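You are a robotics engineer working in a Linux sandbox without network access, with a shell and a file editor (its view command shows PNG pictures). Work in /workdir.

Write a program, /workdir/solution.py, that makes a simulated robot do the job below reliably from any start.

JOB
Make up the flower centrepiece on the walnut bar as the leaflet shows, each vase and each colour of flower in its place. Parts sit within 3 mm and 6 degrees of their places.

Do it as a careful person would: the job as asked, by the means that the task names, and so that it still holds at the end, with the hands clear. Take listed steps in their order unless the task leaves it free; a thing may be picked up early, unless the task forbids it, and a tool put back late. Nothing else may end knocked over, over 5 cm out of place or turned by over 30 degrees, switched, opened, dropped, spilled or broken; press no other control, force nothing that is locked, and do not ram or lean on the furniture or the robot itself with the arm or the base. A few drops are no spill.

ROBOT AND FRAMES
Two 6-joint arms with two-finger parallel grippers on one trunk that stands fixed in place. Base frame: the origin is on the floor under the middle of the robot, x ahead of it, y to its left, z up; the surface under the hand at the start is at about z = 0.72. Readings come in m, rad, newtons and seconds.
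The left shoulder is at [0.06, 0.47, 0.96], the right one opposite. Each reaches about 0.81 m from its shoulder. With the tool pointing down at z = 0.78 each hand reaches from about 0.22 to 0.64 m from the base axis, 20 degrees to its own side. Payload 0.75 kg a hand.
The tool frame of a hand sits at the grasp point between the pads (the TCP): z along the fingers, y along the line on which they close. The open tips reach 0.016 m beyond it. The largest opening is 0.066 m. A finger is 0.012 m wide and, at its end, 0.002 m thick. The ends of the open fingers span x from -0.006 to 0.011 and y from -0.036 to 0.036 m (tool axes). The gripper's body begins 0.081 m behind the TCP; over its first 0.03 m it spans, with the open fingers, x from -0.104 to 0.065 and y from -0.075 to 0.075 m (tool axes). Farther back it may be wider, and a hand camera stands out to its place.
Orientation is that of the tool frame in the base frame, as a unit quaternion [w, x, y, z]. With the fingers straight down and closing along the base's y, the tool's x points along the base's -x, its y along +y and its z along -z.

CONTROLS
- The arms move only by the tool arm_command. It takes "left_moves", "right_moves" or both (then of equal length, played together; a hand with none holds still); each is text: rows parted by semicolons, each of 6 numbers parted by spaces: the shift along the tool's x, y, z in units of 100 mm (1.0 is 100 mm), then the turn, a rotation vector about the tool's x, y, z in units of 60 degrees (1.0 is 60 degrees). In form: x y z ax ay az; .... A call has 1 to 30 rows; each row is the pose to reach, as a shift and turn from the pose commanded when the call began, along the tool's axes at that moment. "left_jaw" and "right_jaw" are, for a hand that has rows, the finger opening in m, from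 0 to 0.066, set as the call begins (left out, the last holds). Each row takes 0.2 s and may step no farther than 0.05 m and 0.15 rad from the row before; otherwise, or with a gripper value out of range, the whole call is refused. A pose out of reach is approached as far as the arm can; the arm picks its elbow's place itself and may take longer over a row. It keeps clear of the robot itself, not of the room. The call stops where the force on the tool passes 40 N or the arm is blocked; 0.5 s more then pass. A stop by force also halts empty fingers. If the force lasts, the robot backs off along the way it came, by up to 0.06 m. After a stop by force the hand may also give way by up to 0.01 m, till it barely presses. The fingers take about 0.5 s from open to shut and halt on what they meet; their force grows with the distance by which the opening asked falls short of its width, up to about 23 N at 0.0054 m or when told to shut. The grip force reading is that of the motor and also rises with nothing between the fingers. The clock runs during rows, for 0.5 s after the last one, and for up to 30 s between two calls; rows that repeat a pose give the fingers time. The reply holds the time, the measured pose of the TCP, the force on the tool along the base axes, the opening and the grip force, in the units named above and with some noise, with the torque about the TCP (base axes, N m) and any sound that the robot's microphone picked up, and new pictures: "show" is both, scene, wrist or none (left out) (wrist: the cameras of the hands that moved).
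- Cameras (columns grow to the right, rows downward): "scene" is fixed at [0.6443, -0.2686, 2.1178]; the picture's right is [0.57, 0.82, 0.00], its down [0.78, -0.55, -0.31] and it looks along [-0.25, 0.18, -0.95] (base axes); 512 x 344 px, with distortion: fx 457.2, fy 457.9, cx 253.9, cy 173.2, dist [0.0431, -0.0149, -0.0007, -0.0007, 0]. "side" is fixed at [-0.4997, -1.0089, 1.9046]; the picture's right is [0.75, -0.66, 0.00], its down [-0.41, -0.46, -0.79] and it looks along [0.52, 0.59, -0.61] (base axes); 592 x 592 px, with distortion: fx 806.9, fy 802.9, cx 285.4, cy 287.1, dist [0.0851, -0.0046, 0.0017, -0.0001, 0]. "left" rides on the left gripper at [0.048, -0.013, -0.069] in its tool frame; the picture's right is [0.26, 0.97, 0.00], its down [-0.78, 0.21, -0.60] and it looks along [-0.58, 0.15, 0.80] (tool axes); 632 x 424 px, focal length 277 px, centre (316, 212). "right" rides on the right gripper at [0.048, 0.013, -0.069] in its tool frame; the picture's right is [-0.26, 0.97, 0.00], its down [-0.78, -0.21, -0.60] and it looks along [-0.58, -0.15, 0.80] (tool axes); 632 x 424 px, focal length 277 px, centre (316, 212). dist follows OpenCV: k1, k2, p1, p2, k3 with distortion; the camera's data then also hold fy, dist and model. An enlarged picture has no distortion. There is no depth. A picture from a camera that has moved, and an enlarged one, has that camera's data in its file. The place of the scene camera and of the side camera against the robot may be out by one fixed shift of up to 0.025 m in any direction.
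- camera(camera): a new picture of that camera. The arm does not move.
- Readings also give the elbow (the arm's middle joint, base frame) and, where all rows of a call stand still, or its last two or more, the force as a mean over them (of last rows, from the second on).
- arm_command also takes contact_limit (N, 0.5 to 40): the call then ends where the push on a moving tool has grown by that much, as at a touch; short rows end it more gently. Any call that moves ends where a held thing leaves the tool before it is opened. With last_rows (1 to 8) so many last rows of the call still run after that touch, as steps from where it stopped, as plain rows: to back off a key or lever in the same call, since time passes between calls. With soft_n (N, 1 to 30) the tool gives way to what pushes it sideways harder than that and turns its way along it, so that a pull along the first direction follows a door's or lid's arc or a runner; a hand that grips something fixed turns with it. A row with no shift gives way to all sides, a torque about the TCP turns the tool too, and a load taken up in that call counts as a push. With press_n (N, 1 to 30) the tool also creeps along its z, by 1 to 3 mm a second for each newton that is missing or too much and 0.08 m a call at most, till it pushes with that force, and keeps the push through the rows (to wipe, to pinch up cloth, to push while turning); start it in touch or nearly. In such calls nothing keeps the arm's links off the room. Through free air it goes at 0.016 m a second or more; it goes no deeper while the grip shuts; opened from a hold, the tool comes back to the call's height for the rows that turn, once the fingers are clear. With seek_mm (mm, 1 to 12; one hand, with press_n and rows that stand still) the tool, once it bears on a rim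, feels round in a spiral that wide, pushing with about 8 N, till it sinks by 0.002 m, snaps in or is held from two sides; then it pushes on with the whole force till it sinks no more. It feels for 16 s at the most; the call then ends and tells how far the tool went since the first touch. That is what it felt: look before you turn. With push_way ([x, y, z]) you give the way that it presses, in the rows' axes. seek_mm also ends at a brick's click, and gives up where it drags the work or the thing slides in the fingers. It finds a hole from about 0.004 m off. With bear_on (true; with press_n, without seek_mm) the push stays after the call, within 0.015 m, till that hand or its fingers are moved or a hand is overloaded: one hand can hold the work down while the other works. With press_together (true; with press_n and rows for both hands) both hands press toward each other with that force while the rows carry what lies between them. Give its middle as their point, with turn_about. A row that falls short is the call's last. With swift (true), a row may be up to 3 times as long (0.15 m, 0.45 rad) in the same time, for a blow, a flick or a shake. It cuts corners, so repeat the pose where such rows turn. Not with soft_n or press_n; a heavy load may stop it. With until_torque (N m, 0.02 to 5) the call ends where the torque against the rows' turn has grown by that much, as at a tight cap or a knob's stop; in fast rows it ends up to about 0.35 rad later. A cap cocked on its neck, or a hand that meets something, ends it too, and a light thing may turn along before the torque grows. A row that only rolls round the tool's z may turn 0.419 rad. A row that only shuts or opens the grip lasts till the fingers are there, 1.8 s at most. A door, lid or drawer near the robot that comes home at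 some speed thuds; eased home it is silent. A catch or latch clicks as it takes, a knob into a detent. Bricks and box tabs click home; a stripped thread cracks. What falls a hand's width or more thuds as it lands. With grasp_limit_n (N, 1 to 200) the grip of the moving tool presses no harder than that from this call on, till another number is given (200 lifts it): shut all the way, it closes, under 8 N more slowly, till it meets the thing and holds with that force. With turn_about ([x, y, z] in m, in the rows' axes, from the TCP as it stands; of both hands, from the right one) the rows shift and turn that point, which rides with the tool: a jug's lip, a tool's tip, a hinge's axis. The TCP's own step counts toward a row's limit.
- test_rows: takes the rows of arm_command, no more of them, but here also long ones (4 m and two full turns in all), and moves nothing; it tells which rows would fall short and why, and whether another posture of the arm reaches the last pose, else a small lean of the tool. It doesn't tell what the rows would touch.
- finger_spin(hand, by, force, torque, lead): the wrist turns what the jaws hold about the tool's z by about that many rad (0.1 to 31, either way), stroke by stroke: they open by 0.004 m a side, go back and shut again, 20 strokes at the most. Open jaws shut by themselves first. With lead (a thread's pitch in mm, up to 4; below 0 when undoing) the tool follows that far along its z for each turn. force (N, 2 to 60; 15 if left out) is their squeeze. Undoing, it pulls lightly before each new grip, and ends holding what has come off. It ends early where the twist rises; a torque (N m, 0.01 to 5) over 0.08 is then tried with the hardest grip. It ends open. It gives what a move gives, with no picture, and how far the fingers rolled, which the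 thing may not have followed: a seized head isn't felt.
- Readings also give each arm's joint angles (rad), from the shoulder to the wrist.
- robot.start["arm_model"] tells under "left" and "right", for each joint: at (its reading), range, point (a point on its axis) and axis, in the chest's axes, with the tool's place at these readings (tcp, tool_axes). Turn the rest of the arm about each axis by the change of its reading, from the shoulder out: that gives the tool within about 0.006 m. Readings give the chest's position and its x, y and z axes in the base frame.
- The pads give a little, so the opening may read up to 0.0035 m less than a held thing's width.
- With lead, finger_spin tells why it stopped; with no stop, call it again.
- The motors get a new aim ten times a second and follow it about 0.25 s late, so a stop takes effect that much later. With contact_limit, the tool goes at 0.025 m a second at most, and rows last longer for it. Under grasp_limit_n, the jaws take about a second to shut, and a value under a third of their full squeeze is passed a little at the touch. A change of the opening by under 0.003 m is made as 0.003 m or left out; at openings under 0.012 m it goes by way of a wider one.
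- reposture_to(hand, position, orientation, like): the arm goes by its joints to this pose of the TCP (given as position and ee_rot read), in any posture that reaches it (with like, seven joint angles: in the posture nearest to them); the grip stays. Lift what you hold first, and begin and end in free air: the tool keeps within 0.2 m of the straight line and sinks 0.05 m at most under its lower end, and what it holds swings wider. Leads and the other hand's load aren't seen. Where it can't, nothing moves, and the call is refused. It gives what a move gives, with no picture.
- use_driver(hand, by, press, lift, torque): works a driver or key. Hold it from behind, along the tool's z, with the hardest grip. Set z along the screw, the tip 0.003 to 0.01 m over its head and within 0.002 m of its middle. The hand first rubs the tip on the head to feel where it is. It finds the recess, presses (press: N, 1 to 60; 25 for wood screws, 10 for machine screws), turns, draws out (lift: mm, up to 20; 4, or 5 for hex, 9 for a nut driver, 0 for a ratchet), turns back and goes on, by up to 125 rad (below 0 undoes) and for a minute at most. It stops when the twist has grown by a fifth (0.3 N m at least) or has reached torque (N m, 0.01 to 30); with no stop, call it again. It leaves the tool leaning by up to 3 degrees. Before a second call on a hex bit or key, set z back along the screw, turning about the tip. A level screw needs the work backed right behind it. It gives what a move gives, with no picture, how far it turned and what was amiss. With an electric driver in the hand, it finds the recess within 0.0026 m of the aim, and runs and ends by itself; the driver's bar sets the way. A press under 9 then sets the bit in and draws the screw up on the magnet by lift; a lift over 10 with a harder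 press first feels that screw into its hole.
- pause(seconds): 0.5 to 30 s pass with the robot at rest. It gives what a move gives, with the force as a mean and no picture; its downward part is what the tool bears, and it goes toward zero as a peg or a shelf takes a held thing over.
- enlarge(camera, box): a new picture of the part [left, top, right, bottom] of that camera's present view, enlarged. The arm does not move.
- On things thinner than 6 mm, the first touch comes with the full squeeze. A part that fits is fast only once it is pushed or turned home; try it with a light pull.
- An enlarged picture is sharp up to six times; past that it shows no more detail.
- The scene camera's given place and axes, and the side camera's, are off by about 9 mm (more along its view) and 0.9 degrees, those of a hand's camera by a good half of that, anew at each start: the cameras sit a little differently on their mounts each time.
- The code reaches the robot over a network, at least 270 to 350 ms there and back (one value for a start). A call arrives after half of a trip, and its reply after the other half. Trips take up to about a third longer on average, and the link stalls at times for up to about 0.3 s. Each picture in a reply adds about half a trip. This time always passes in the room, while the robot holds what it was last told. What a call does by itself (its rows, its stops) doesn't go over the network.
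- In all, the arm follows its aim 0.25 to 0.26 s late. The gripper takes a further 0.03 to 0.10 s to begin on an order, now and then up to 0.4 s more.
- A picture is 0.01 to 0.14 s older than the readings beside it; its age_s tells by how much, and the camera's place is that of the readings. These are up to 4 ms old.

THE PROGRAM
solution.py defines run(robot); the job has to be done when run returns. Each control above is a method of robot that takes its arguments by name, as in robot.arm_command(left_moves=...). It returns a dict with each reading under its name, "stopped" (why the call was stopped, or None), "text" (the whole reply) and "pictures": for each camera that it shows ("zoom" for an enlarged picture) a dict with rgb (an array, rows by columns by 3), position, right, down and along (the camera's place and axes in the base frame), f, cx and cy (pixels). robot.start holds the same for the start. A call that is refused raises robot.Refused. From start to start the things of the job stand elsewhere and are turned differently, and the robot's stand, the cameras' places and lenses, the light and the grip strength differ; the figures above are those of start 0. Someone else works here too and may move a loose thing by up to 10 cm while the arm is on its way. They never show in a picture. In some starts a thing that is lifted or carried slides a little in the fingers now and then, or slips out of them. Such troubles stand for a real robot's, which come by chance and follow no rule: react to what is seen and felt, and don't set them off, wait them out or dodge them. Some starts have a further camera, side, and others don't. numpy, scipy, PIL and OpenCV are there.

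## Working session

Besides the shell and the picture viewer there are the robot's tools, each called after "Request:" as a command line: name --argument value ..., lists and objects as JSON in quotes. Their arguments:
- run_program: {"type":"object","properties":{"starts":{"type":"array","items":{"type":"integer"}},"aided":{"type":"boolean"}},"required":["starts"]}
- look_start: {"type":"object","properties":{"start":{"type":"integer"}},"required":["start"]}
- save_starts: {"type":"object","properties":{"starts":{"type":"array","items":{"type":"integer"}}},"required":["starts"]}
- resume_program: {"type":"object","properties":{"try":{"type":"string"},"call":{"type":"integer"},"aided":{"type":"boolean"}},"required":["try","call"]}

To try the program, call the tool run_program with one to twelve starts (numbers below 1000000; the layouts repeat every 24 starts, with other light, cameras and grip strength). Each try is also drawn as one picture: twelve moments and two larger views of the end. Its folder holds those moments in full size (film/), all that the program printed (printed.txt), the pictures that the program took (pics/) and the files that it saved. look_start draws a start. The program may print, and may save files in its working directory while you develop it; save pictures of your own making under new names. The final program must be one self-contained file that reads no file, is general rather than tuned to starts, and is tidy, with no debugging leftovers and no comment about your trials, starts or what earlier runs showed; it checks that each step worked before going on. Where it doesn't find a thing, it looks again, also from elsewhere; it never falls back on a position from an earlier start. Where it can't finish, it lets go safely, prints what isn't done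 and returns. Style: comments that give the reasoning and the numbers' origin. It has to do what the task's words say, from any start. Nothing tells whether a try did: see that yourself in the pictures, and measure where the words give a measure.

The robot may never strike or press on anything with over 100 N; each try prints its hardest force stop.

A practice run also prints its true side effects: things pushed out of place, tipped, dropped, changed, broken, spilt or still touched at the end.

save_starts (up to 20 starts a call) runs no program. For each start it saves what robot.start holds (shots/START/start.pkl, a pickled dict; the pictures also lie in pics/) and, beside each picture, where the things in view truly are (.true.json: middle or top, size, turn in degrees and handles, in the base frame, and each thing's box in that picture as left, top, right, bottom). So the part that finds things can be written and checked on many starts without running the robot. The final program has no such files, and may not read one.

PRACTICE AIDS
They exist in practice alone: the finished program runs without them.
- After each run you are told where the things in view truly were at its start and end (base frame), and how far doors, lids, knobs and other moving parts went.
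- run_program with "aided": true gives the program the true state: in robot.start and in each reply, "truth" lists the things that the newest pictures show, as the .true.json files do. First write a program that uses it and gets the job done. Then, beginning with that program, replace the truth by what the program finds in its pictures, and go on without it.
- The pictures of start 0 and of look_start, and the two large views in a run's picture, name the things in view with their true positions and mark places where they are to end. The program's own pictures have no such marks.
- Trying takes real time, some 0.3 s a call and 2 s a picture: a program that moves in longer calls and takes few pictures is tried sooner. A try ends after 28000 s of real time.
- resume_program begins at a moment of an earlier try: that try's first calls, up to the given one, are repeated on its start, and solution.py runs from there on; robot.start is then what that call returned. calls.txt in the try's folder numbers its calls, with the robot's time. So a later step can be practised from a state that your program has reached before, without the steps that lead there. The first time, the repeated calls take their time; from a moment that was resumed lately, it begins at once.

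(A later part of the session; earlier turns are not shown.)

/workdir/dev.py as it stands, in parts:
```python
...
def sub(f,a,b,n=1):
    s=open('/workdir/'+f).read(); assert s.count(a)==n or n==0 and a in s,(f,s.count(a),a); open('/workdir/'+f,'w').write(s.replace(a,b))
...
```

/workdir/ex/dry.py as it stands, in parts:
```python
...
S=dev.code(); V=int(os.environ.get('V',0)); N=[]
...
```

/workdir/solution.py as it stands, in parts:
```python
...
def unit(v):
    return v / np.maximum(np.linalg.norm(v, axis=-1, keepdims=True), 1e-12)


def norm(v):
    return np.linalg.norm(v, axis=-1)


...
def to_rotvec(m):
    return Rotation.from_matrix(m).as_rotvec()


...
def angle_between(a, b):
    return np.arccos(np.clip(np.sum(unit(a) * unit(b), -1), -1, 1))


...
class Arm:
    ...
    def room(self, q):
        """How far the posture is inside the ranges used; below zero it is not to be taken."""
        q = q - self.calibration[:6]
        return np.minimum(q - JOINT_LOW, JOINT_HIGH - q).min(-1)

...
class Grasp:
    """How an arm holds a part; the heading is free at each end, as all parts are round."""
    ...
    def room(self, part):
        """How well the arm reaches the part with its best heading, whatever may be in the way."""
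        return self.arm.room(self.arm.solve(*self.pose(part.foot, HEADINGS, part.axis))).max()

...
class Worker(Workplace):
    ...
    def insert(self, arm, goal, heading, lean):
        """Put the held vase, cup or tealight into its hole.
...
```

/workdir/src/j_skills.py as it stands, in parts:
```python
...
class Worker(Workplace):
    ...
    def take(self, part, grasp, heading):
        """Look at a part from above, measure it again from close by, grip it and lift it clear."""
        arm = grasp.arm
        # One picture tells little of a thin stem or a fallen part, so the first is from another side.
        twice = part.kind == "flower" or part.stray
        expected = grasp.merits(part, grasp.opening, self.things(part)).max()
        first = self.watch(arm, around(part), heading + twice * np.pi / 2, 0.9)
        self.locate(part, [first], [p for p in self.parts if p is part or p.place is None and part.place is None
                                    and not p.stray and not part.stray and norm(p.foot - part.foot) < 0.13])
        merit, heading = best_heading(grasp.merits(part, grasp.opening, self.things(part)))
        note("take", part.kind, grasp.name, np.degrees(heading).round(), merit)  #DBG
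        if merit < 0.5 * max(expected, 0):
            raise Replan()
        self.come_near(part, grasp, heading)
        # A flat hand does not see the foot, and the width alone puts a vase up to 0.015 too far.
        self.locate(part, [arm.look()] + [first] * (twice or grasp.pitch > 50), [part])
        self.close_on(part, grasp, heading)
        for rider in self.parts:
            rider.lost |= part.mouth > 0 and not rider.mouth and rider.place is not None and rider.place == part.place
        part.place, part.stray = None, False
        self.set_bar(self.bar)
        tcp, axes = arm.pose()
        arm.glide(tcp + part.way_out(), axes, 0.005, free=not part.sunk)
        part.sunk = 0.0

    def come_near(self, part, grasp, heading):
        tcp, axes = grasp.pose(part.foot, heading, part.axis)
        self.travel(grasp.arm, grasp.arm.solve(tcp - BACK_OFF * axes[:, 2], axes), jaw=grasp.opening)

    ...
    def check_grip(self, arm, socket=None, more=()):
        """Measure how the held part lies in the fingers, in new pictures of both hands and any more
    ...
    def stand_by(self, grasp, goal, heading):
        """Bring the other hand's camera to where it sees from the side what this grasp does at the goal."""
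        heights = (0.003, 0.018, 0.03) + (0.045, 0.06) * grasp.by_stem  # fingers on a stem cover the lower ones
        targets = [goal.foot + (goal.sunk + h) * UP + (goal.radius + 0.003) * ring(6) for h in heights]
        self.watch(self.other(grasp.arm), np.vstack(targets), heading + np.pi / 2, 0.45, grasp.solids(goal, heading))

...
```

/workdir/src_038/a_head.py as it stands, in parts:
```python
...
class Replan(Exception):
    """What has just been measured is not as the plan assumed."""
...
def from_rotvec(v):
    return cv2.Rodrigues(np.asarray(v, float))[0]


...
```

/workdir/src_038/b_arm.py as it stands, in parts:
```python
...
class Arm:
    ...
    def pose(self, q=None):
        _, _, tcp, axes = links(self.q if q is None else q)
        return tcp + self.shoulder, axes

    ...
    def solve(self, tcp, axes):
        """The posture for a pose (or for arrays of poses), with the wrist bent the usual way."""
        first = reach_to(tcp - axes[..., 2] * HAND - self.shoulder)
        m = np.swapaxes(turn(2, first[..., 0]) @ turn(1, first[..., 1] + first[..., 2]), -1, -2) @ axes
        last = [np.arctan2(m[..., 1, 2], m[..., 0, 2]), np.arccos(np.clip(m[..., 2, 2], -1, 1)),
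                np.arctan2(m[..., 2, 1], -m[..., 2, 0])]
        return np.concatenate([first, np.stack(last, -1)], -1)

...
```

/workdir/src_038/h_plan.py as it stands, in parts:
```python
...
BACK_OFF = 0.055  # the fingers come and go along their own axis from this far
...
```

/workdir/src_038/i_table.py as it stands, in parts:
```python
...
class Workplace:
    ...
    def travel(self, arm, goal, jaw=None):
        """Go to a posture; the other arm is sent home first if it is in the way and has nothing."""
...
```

```bash
cd /workdir && sed -n 216,560p src/k_job.py
```

```text
            raise Setback("the bar has not come along")

    def options(self, part, grasps, leaving, *without):
        """The ways of taking a part, or of leaving it there, the best first."""
        holder = self.holder()
        if holder and part is holder.held:
            return [Option(1.0, grasp, None, 0.0) for grasp in grasps if grasp is holder.grasp]
        solids = self.things(part, holder and holder.held, *without)
        lean, planting = 0.0, leaving and part.place is not None and part.kind == "flower"
        if leaving and part.place is not None:
            lean, depth = LEAN[part.kind], LOWERED[part.kind]
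            part = part.at(part.foot + (part.sunk - depth) * UP, part.axis)
            part.sunk = depth
        found = []
        for grasp in grasps:
            # Leaning inward needs less reach, but the part drops in less surely.
            for sign, worth in ((1, 1.0), (-1, 0.6))[:1 + bool(lean)]:
                merit, heading = best_heading(grasp.merits(part, grasp.release if leaving else grasp.opening, solids,
                                                           sign * lean, self.bar.ahead if planting else None))
                if merit > 0:
                    found.append(Option(worth * self.worth(grasp, planting) * merit, grasp, heading, sign * lean))
                if merit > 0.6:
                    break
        return sorted(found, key=lambda option: -option.merit)

    def worth(self, grasp, planting):
        """Less for a grasp that has failed, and for pads that are to leave a stem, as they often flick it."""
        return grasp.worth * 0.75 ** self.blame[grasp.name] * (0.55 if planting and grasp.by_stem else 1.0)

    def grasps(self, part):
        """The grasps to be had at once: the one that a hand has on the part, or else all."""
        holder = self.holder()
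        return [holder.grasp] if holder else grasps_for(self.arms, part.kind, part.stray)

    def in_place(self, part):
        """The best way of taking a flower in its vase that also suits leaving it there."""
        solids, best = self.things(part), Option(0.0, None, None, 0.0)
        leaning, upright = copy.copy(part), self.seat("flower", part.place)
        leaning.sunk = upright.sunk = 0.0
        for grasp in self.grasps(part):
            merit, heading = best_heading(np.minimum(grasp.merits(leaning, grasp.opening, solids) * 1.5,
                                                     grasp.merits(upright, grasp.release, solids, 0.0, self.bar.ahead)))
            best = best_of(best, Option(merit * self.worth(grasp, True), grasp, heading, 0.0))
        return best

    def pair_up(self, parts, leavings):
        """The best part to take with a grasp that also suits one of the ways of leaving it."""
        best = Plan()
        for leaving, part in itertools.product(leavings, parts):
            if leaving.merit > best.merit + 0.03:
                for taking in self.options(part, [leaving.grasp], False):
                    best = best_of(best, Plan(min(leaving.merit, taking.merit + 0.1), part, taking, leaving))
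        return best

    def free_spots(self, part):
        """Places on the table that both arms reach, the roomiest and nearest first."""
        spots = grid(*workplace(self.bar, 0.01), [TABLE])
        spots = spots[[cv2.pointPolygonTest(self.table, tuple(spot[:2]), True) > 0.004 for spot in spots]]
        room = nearest(self.things(), spots + 0.008 * UP) - part.radius
        far = np.max([norm((spots - arm.shoulder)[:, :2]) for arm in self.arms], 0)
        merit = np.where(room > 0.012, np.minimum(room, 0.045) - 0.3 * far, -np.inf)
        while merit.max() > -np.inf:
            spot = spots[merit.argmax()]
            yield Part(part.kind, spot)
            merit[norm(spots - spot) < 0.025] = -np.inf

    def by_table(self, parts, leavings):
        """A first leg to a place on the table from where one of the leavings can be reached."""
        best = Plan()
        for spot in itertools.islice(self.free_spots(parts[0]), 8):
            second = self.pair_up([spot], leavings).merit
            if second > best.merit:
                first = self.pair_up(parts, self.options(spot, self.grasps(parts[0]), True))
                best = best_of(best, first._replace(merit=min(first.merit, second), spot=spot))
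            if best.merit > 0.8 * min(leavings[0].merit, 0.8):
                break
        return best

    def meeting(self, part, giving, taking):
        """Where between the arms, which way round and with which heading of the giver a part is best
        passed.  Upright and low is best, and just before the bar: the table ends about 0.22 before
        its middle, and what slips there falls on the floor."""
        solids, spots = self.things(giving.arm.held), []
        for before, z, *axis in grid([0.06, 0.11, 0.16, 0.22], [0.865, 0.925], *[[-1, 0, 1]] * 3):
            axis = unit(np.array(axis))
            spot = part.at([self.bar.top[0] - before, 0, z] - part.height / 2 * axis, axis)
            spot.sunk = 0.0
            room = min(giving.room(spot), taking.room(spot), 0.3) if axis.any() else 0
            if room > 0 and nearest(solids, part_points(spot)).min() > 0.025:
                spots.append((room + 0.1 * axis[2] + 0.2 * (axis[2] == 1) - 0.3 * z - 2 * abs(before - 0.11), spot))
        best = (0, None, None)
        for _, spot in sorted(spots, key=lambda s: -s[0])[:10]:
            merit, heading = best_heading(giving.merits(spot, giving.release, solids))
            if merit > best[0]:
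                merit = min(merit, taking.merits(spot, taking.opening, solids + giving.solids(spot, heading)).max())
                best = max(best, (merit, spot, heading), key=lambda m: m[0])
            if best[0] > 0.6:
                break
        return best

    def by_hand(self, parts, leavings):
        """A first grasp on a part, from which the other hand can take it for one of the leavings."""
        plans = [Plan(min(leaving.merit, taking.merit + 0.1), part, taking, leaving)
                 for part in parts for taking in self.options(part, self.grasps(part), False)
                 for leaving in leavings if taking.grasp.arm is not leaving.grasp.arm
                 and abs(taking.grasp.height - leaving.grasp.height) > min(0.025, 0.4 * part.height)]
        best, met = Plan(), set()
        for plan in sorted(plans, key=lambda plan: -plan.merit - 0.2 * plan.taking.merit):
            key = plan.taking.grasp.name, plan.leaving.grasp.name
            if plan.merit > best.merit + 0.05 and key not in met and len(met) < 16:
                met.add(key)
                merit, spot, heading = self.meeting(plan.part, plan.taking.grasp, plan.leaving.grasp)
                if merit > 0:
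                    best = best_of(best, plan._replace(merit=min(plan.merit, merit + 0.1), spot=spot, heading=heading))
        return best

    def plan_for(self, parts, goal):
        """Straight to the goal, or else with a change of grip on the table or in the air."""
        holder, kind = self.holder(), goal.kind
        usual = grasps_for(self.arms, kind)
        leavings = self.options(goal, usual, True, *parts[:len(parts) == 1])
        if not leavings:
            return Plan()
        direct = self.pair_up(parts, self.options(goal, [holder.grasp], True) if holder else leavings)
        relay = Plan()
        if direct.merit < 0.6 * leavings[0].merit and kind != "flower":
            relay = self.by_table(parts, leavings)
        if max(direct.merit, relay.merit) < (0.6 if kind == "flower" else 0.3) * leavings[0].merit:
            relay = best_of(relay, self.by_hand(parts, leavings))
        if direct.merit == relay.merit == 0 and self.blame["relay"] < 4:  # a handier grip, to go on from there
            relay = self.by_hand(parts, [Option(grasp.worth, grasp, None, 0.0) for grasp in usual
                                         if grasp.by_stem or kind != "flower"])
        note("=== plan", kind, parts[0].colour, goal.place, "held" if holder else "free", leavings[0].merit, "direct", direct.merit, "relay", relay.merit)  #DBG
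        return direct if direct.merit >= 0.7 ** (1 + self.blame["relay"]) * relay.merit else relay

    def advance(self, kind, colour, index):
        """One move toward filling that socket: take a part, pass it on, or put it in."""
        snap("advance", self, kind, colour, index)  #DBG
        goal, holder = self.seat(kind, index), self.holder()
        alike = [part for part in self.parts if (part.kind, part.colour) == (kind, colour)]
        askew = [part for part in alike if part.place == index]
        free = [part for part in alike if part.place is None]
        fallen = [part for part in free if part.stray][:self.setbacks < 8]  # it may lie in the others' way
        parts = [holder.held] if holder else askew or fallen or free
        if not parts:
            raise Setback("no %s is to be seen" % kind)
        if askew and kind == "flower":
            option = self.in_place(askew[0])
            note("=== in place", option.merit)  #DBG
            if option.merit > 0.05:
                self.trying = option.grasp.name
                self.reseat(askew[0], option.grasp, option.heading)
                return self.hand_off(option.grasp.arm, goal)
        plan = self.plan_for(parts, goal)
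        if plan.merit == 0 and parts is fallen and not all(part.stray for part in free):  # or they in its way
            plan = self.plan_for([part for part in free if not part.stray], goal)
        if plan.merit == 0:
            self.clear_away(parts + [goal])
            raise Setback("no way to bring a %s to socket %d" % (kind, index + 1))
        self.trying = plan.taking.grasp.name
        if not holder:
            self.take(plan.part, plan.taking.grasp, plan.taking.heading)
        elif plan.spot is None:
            if kind == "flower":
                self.plant(holder, goal, plan.leaving.heading)
            else:
                self.insert(holder, goal, plan.leaving.heading, plan.leaving.lean)
            self.hand_off(holder, goal)
        else:
            if plan.heading is None:
                self.stand_down(holder, plan.spot, plan.leaving.heading)
            else:
                self.hand_over(holder, plan.spot, plan.heading, plan.leaving.grasp)
            self.blame["relay"] += 1

    def clear_away(self, wanted):
        """Move the held part, or else a fallen one that is among the wanted ones or near them, to a
        free place where there are more ways to take it."""
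        for part in self.parts:
            if part.stray and not self.holder() and nearest(wanted, part_points(part)).min() < 0.06:
                for option in self.options(part, self.grasps(part), False)[:1]:
                    self.take(part, option.grasp, option.heading)
        if self.holder():
            self.put_aside(self.holder())

    def hand_off(self, arm, goal):
        """Let go of a part at its place, and see whether it sits right."""
        part = arm.held
        part.place, part.sunk = goal.place, goal.sunk
        self.let_go(arm)
        self.set_bar(self.bar)
        # A flower that keeps leaning is left so for now; the review comes back to it.
        most_tilt = FRESH_TILT + 0.1 * self.blame["askew"] ** 2
        if not self.judge(part, self.both_views(arm, goal), most_tilt):
            self.inspect([part], most_tilt)
        self.blame["askew"] += 1
        if part.lost or not part.seated and part.kind != "flower":
            raise Setback("the %s does not sit right" % part.kind)
        if not part.seated:
            raise Replan()

    def to_do(self):
        """The kind, colour and socket of each part that is not yet seated, in the leaflet's order."""
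        done = [(part.kind, part.place) for part in self.parts if part.seated]
        return [(kind, colour, index) for kind, colour, places in STEPS for index in places
                if (kind, index) not in done]

    def recover(self):
        """After a setback: note a part that has left the fingers, and open them."""
        for arm in self.arms:
            if arm.held and arm.width < EMPTY and not arm.grasp.wedged:
                note("NB lost", arm.held.kind, arm.carried().foot.round(3), arm.width)  #DBG
                if not self.other(arm).held:
                    arm.carried().lost, arm.held.foot[2] = True, TABLE - 0.15  # it is no longer in the hand's way
                arm.held = None
                arm.set_jaw(arm.grasp.opening)

    def persist(self, action, done):
        """Repeat an action until done() says so, or raise the setback that is one too many."""
        self.blame.clear()
        self.setbacks, self.upset, self.informed = 0, False, False
        for _ in range(80):
            try:
                if self.upset:
                    self.recover()
                self.trying = None
                action()
                self.upset = self.informed = False
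                if done():
                    return
            except Replan:
                note("REPLAN")  #DBG
                self.upset, self.informed = False, True
            except self.troubles as setback:
                note("SETBACK", setback, "" if isinstance(setback, Setback) else "\nNB EXC " + _tb.format_exc())  #DBG
                self.blame[self.trying] += 1
                self.setbacks, self.upset, self.informed = self.setbacks + 1, True, False
                if self.setbacks > MOST_SETBACKS:
                    raise
        raise Setback("a part keeps sliding in the fingers")

    def fill(self, step):
        """Look again, as far as the last move calls for it, and make the next one."""
        if self.upset and self.setbacks % 6 == 0 and self.holder():  # start afresh with a new grip
            self.put_aside(self.holder())
        if self.holder():
            if self.upset:
                self.park(self.other(self.holder()))
                self.find_bar()
        elif not self.informed:
            self.survey()
        if [step] == self.to_do()[:1]:
            self.advance(*step)

    def review(self, most_tilt):
        """Look the work over.  A flower or tealight in its place vouches for what is under it."""
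        self.survey()
        topmost = [part for part in self.parts if part.seated and not part.mouth]
        self.inspect([part for part in topmost if part not in self.unsure], most_tilt)

    def work(self):
        """Fill the sockets in order and review the whole, till a review finds nothing amiss."""
        self.persist(self.prepare, lambda: True)
        dump(self)  #DBG
        self.persist(self.draw_bar_near, lambda: True)
        for most_tilt in LAST_TILTS:
            for _ in range(30):  # the twenty parts, and some to be put right
                for step in self.to_do()[:1]:
                    self.persist(lambda: self.fill(step), lambda: [step] != self.to_do()[:1])
            note("NB inspect")  #DBG
            self.persist(lambda: self.review(most_tilt), lambda: True)
            if not self.to_do():
                break

    def leave(self):
        """Stand down what is still held, as well as that goes, and take the hands away."""
        for arm in self.arms:
            for action in (self.recover, lambda: self.put_aside(arm), lambda: self.park(arm)):
                try:
                    action()
                except self.troubles as setback:
                    print("While leaving:", setback)

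    def put_aside(self, arm):
        """Set the held part down on a free place of the table, as nearly standing or lying as the
        hand can hold it there."""
        if not arm.held:
            return
        part, grasp, solids = arm.held, arm.grasp, self.things(arm.held)
        load = part_points(part.at(grasp.foot, grasp.axis))
        headings, pitches = grid(HEADINGS[::5], np.radians(np.arange(-60, 76, 5))).T
        axes = tool_axes(headings, pitches)
        rise = axes[:, 2] @ grasp.axis
        if part.kind == "flower":
            unrest = abs(rise - LYING_RISE)
        else:
            unrest = np.minimum(abs(rise) + 0.1, np.arccos(rise.clip(-1, 1)))
        ways = []
        for spot in itertools.islice(self.free_spots(part), 10):
            tcp = spot.foot - axes @ load.mean(0)
            tcp[:, 2] = TABLE + 0.002 - (axes[:, 2] @ load.T).min(1)
            q = arm.solve(tcp, axes)
            for i in np.flatnonzero(arm.room(q) > 0.05):
                ways.append((unrest[i] + 0.03 * abs(q[i] - arm.q).max(), tcp[i], axes[i]))
        for _, tcp, axes in sorted(ways, key=lambda way: way[0]):
            q = arm.solve(tcp + np.outer([0, 0.02], UP), np.array([axes, axes]))
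            hand_clear = clearance(arm, q, grasp.release, solids).min() > 0
            if hand_clear and nearest(solids, tcp + load @ axes.T).min() > 0.006:
                note("NB put aside", part.kind, tcp.round(3), (axes @ grasp.axis).round(2))  #DBG
                self.travel(arm, q[1])
                arm.glide(tcp, axes, 0.004, free=False)
                break
        arm.carried().lost = True
        self.let_go(arm)


def run(robot):
    """Do the job, end with empty hands clear of it, and say what is not done."""
    job = Job(robot)
    try:
        job.work()
    except job.troubles as setback:
        print("Given up:", setback)
    job.leave()
    unsure = [(part.kind, part.colour, part.place) for part in job.unsure]
    for state, steps in (("Not done", job.to_do()), ("Put there, but not seen there", unsure)):
        for kind, colour, index in steps:
            print("%s: the %s at socket %d." % (state, NAMES.get(kind, kind).format(colour), index + 1))
    if not job.to_do() and not unsure:
        print("The centrepiece is made up.")
```

```bash
cd /workdir && cat runs/0[23]*/notes.txt | grep "hand over" | sed 's/.*\(\[[^]]*\]\)$/\1/' | sort | uniq -c | sort -rn | head -20; grep -n "come_near\|close_on\|\.solids(" src/*.py ex/t1*.py ex/dry*.py | cut -c1-170
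```

```text
    109 [0. 0. 1.]
     10 [0.  0.7 0.7]
      4 [ 0.  -0.7  0.7]
      2 [0.6 0.6 0.6]
      1 [968 2351s] hand over 0.9595 ('left', 0.126, 72) ('right', 0.055, 62)
      1 [956 2342s] hand over 1.0276 ('left', 0.126, 62) ('right', 0.055, 62)
      1 [956 2277s] hand over 1.0326 ('left', 0.126, 62) ('right', 0.055, 62)
      1 [955 2318s] hand over 1.0221 ('left', 0.126, 35) ('right', 0.055, 62)
      1 [954 2366s] hand over 1.0380 ('left', 0.126, 35) ('right', 0.055, 62)
      1 [921 2020s] hand over 0.9262 ('left', 0.126, 62) ('right', 0.055, 50)
      1 [914 1919s] hand over 1.0341 ('left', 0.126, 50) ('right', 0.055, 62)
      1 [907 2007s] hand over 1.0893 ('left', 0.126, 35) ('right', 0.055, 62)
      1 [880 2045s] hand over 1.0335 ('left', 0.126, 62) ('right', 0.055, 62)
      1 [864 1846s] hand over 1.0238 ('left', 0.126, 35) ('right', 0.055, 62)
      1 [852 2041s] hand over 1.0305 ('left', 0.126, 35) ('right', 0.055, 62)
      1 [834 2048s] hand over 1.0377 ('left', 0.126, 35) ('right', 0.055, 62)
      1 [808 2016s] hand over 1.0621 ('left', 0.126, 35) ('right', 0.055, 62)
      1 [779 1817s] hand over 1.0467 ('left', 0.126, 35) ('right', 0.055, 62)
      1 [567 932s] hand over 0.8269 ('left', 0.126, 50) ('right', 0.055, 50)
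      1 [445 1011s] hand over 0.9854 ('left', 0.126, 50) ('right', 0.055, 50)
src/j_skills.py:200:        self.come_near(part, grasp, heading)
src/j_skills.py:203:        self.close_on(part, grasp, heading)
src/j_skills.py:212:    def come_near(self, part, grasp, heading):
src/j_skills.py:216:    def close_on(self, part, grasp, heading):
src/j_skills.py:286:        self.watch(self.other(grasp.arm), np.vstack(targets), heading + np.pi / 2, 0.45, grasp.solids(goal, heading))
src/j_skills.py:399:        self.come_near(part, grasp, heading)
src/j_skills.py:403:        self.close_on(part, grasp, heading)
src/j_skills.py:509:        solids = self.things(part) + giver.grasp.solids(part, heading)
src/j_skills.py:515:        self.come_near(part, grasp, heading)
src/j_skills.py:518:        self.close_on(part, grasp, heading)
src/k_job.py:310:                merit = min(merit, taking.merits(spot, taking.opening, solids + giving.solids(spot, heading)).max())
ex/dry.py:21:_close=S.Job.close_on
ex/dry.py:22:def close_on(s,part,grasp,heading):
ex/dry.py:24:S.Job.close_on=close_on
```

```bash
cd /workdir && python3 - <<'E'
import dev
f='src/j_skills.py'
dev.sub(f,'''        self.come_near(part, grasp, heading)
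        # A flat hand''','''        axes = self.come_near(part, grasp, heading)
        # A flat hand''')
dev.sub(f,'''grasp.pitch > 50), [part])
        self.close_on(part, grasp, heading)''','''grasp.pitch > 50), [part])
        self.close_on(part, grasp, axes)''')
dev.sub(f,'''    def come_near(self, part, grasp, heading):
        tcp, axes = grasp.pose(part.foot, heading, part.axis)
        self.travel(grasp.arm, grasp.arm.solve(tcp - BACK_OFF * axes[:, 2], axes), jaw=grasp.opening)

    def close_on(self, part, grasp, heading):
        """Go the last stretch along the fingers and shut them; their opening tells whether they have it."""
        arm = grasp.arm
        tcp, axes = grasp.pose(part.foot, heading, part.axis)
''','''    def come_near(self, part, grasp, heading):
        """Bring the open fingers before the part, and return the hand's axes there."""
        tcp, axes = grasp.pose(part.foot, heading, part.axis)
        self.travel(grasp.arm, grasp.arm.solve(tcp - BACK_OFF * axes[:, 2], axes), jaw=grasp.opening)
        return axes

    def close_on(self, part, grasp, axes):
        """Go the last stretch along the fingers and shut them; their opening tells whether they have it.

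        The hand tips from those axes as the part has since been seen to.  A heading would not do:
        on a part that is upside down, the least tip changes what it means.
        """
        arm = grasp.arm
        axes = from_rotvec(np.cross(axes @ grasp.axis, part.axis)) @ axes
        tcp = part.foot - axes @ grasp.foot
''')
dev.sub(f,'''        self.come_near(part, grasp, heading)
        self.stand_by(grasp, goal, heading)''','''        axes = self.come_near(part, grasp, heading)
        self.stand_by(grasp, goal, heading)''')
dev.sub(f,'''        self.close_on(part, grasp, heading)
        part.place = None''','''        self.close_on(part, grasp, axes)
        part.place = None''')
dev.sub(f,'''        self.come_near(part, grasp, heading)
        if self.check_grip(giver, more=[side_view]):
            raise Replan()
        self.close_on(part, grasp, heading)''','''        axes = self.come_near(part, grasp, heading)
        if self.check_grip(giver, more=[side_view]):
            raise Replan()
        self.close_on(part, grasp, axes)''')
dev.sub('src/k_job.py','''0.3) if axis.any() else 0''','''0.3) if axis.any() and axis[2] > -1 else 0''')
E
sed -n 15,30p ex/dry.py; grep -n "close_on" ex/*.py; cat ex/t12.py; cat build.py
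```

```text
S.Arm.follow=follow; S.Arm.send=send; S.Arm.look=lambda *a:None; S.rows=0
S.Job.locate=lambda *a:None
def cg(s,arm,socket=None,more=()):
    p=arm.carried()
    if p.kind=='tealight' and p.sunk: p.foot=s.seat(p.kind,socket).foot; arm.hold(p)
S.Job.check_grip=cg
_close=S.Job.close_on
def close_on(s,part,grasp,heading):
    a=grasp.arm; a.set_jaw=lambda w,**k:setattr(a,'width',w or grasp.thickness); _close(s,part,grasp,heading); del a.set_jaw
S.Job.close_on=close_on
def judge(s,p,v,t):
    g=s.seat(p.kind,p.place); p.foot,p.axis,p.seated=g.foot,S.unit(S.UP+2*(g.axis-S.UP)),True; return True
S.Job.judge=judge
def layout(n):
    fs=[f for f in sorted(glob.glob('/workdir/runs/*/ov.pkl')) if int(f.split('start')[1].split('/')[0])%24==n]
    if not fs: return None
ex/dry.py:21:_close=S.Job.close_on
ex/dry.py:22:def close_on(s,part,grasp,heading):
ex/dry.py:24:S.Job.close_on=close_on


def run(robot):
    """resume of 034_start135 at call 789 with the state of the logged try of the same start"""
    f = open('/workdir/runs/035_start135/snaps.pkl', 'rb')
    while True:
        n, tag, b = _pk.load(f)
        if tag == 'advance':
            a = unsnap(b, robot)
            if a[1:] == ('flower', 'red', 1) and a[0].holder(): break
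    job = a[0]
    job.troubles = (Setback, robot.Refused, ValueError, IndexError, cv2.error); job.in_order = None
    for arm in job.arms:
        arm.read(robot.start); arm.lead = np.zeros(6); arm.aim = arm.joints - arm.give(arm.q); arm.aim_known = False
        if arm.grasp: arm.grasp.wedged = False
    note('state', n, job.holder().grasp.name, job.to_do())
    job.informed = False
    Job.prepare = Job.draw_bar_near = lambda s: None
    globals()['dump'] = lambda job: None
    job.work(); job.leave(); print(job.to_do())
import glob,sys,re
src=''.join(open(f).read() for f in sorted(glob.glob('/workdir/src/[a-y]_*.py')))
mode=sys.argv[1] if len(sys.argv)>1 else 'dev'
if mode=='final':
    src=''.join(l for l in src.splitlines(True) if not l.rstrip().endswith('#DBG'))
else:
    if len(sys.argv)>2: src+=open(sys.argv[2]).read()
    src+=open('/workdir/harness.py').read()
compile(src,'solution.py','exec')
open('/workdir/solution.py','w').write(src); print(len(src.splitlines()),'lines')
```

```bash
cd /workdir && python3 - <<'E'
import dev
dev.sub('src/k_job.py','''            room = min(giving.room(spot), taking.room(spot), 0.3) if axis.any() and axis[2] > -1 else 0
''','''            room = min(giving.room(spot), taking.room(spot), 0.3) if axis[:2].any() or axis[2] > 0 else 0
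''')
dev.sub('src/k_job.py','''        passed.  Upright and low is best, and just before the bar: the table ends about 0.22 before
        its middle, and what slips there falls on the floor."""''','''        passed.  Upright and low is best, never upside down, and just before the bar: the table ends
        about 0.22 before its middle, and what slips there falls on the floor."""''')
E
python3 build.py dev && timeout 200 python3 ex/dry3.py 3 | tail -12 | cut -c1-200
cat > ex/up1.py <<'E'
import sys; sys.path.insert(0,'/workdir')
import numpy as np, solution as S
class A: side='left'
rng=np.random.default_rng(0)
for ax in (S.UP,S.unit(np.array([1,.3,.15])),-S.UP+0):
  d=[];e=[];o=[]
  for k in range(200):
    g=S.Grasp(A,'flower',.055,.003,.009,rng.choice([0,30,60]))
    a0=S.unit(ax+rng.normal(0,.02,3)); a1=S.unit(a0+rng.normal(0,.03,3)); h=rng.uniform(-3,3)
    _,ax0=g.pose(np.zeros(3),h,a0); _,old=g.pose(np.zeros(3),h,a1)
    new=S.from_rotvec(np.cross(ax0@g.axis,a1))@ax0
    d.append(S.norm(S.to_rotvec(new@old.T))); e.append(S.angle_between(new@g.axis,a1)); o.append(S.norm(S.to_rotvec(new@ax0.T)))
  print(ax.round(1),'new-old',np.degrees(max(d)).round(2),'axis err',np.degrees(max(e)).round(3),'turn',np.degrees(max(o)).round(1))
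E
python3 ex/up1.py; python3 build.py final && python3 ex/lint.py; cp -r src src_040; cp solution.py final_040.py
```

```text
2822 lines
3 29s fl0:(0.11, 0.86, 1.0) m1.00 apart 0.013
[0. 0. 1.] new-old 0.08 axis err 0.014 turn 6.5
[0.9 0.3 0.1] new-old 3.71 axis err 0.005 turn 4.7
[ 0.  0. -1.] new-old 177.35 axis err 0.009 turn 5.7
2697 lines
unused local ranking row 1617
unused local ranking row 1619
undefined set()
no docstring: []
long []
blank runs []
```

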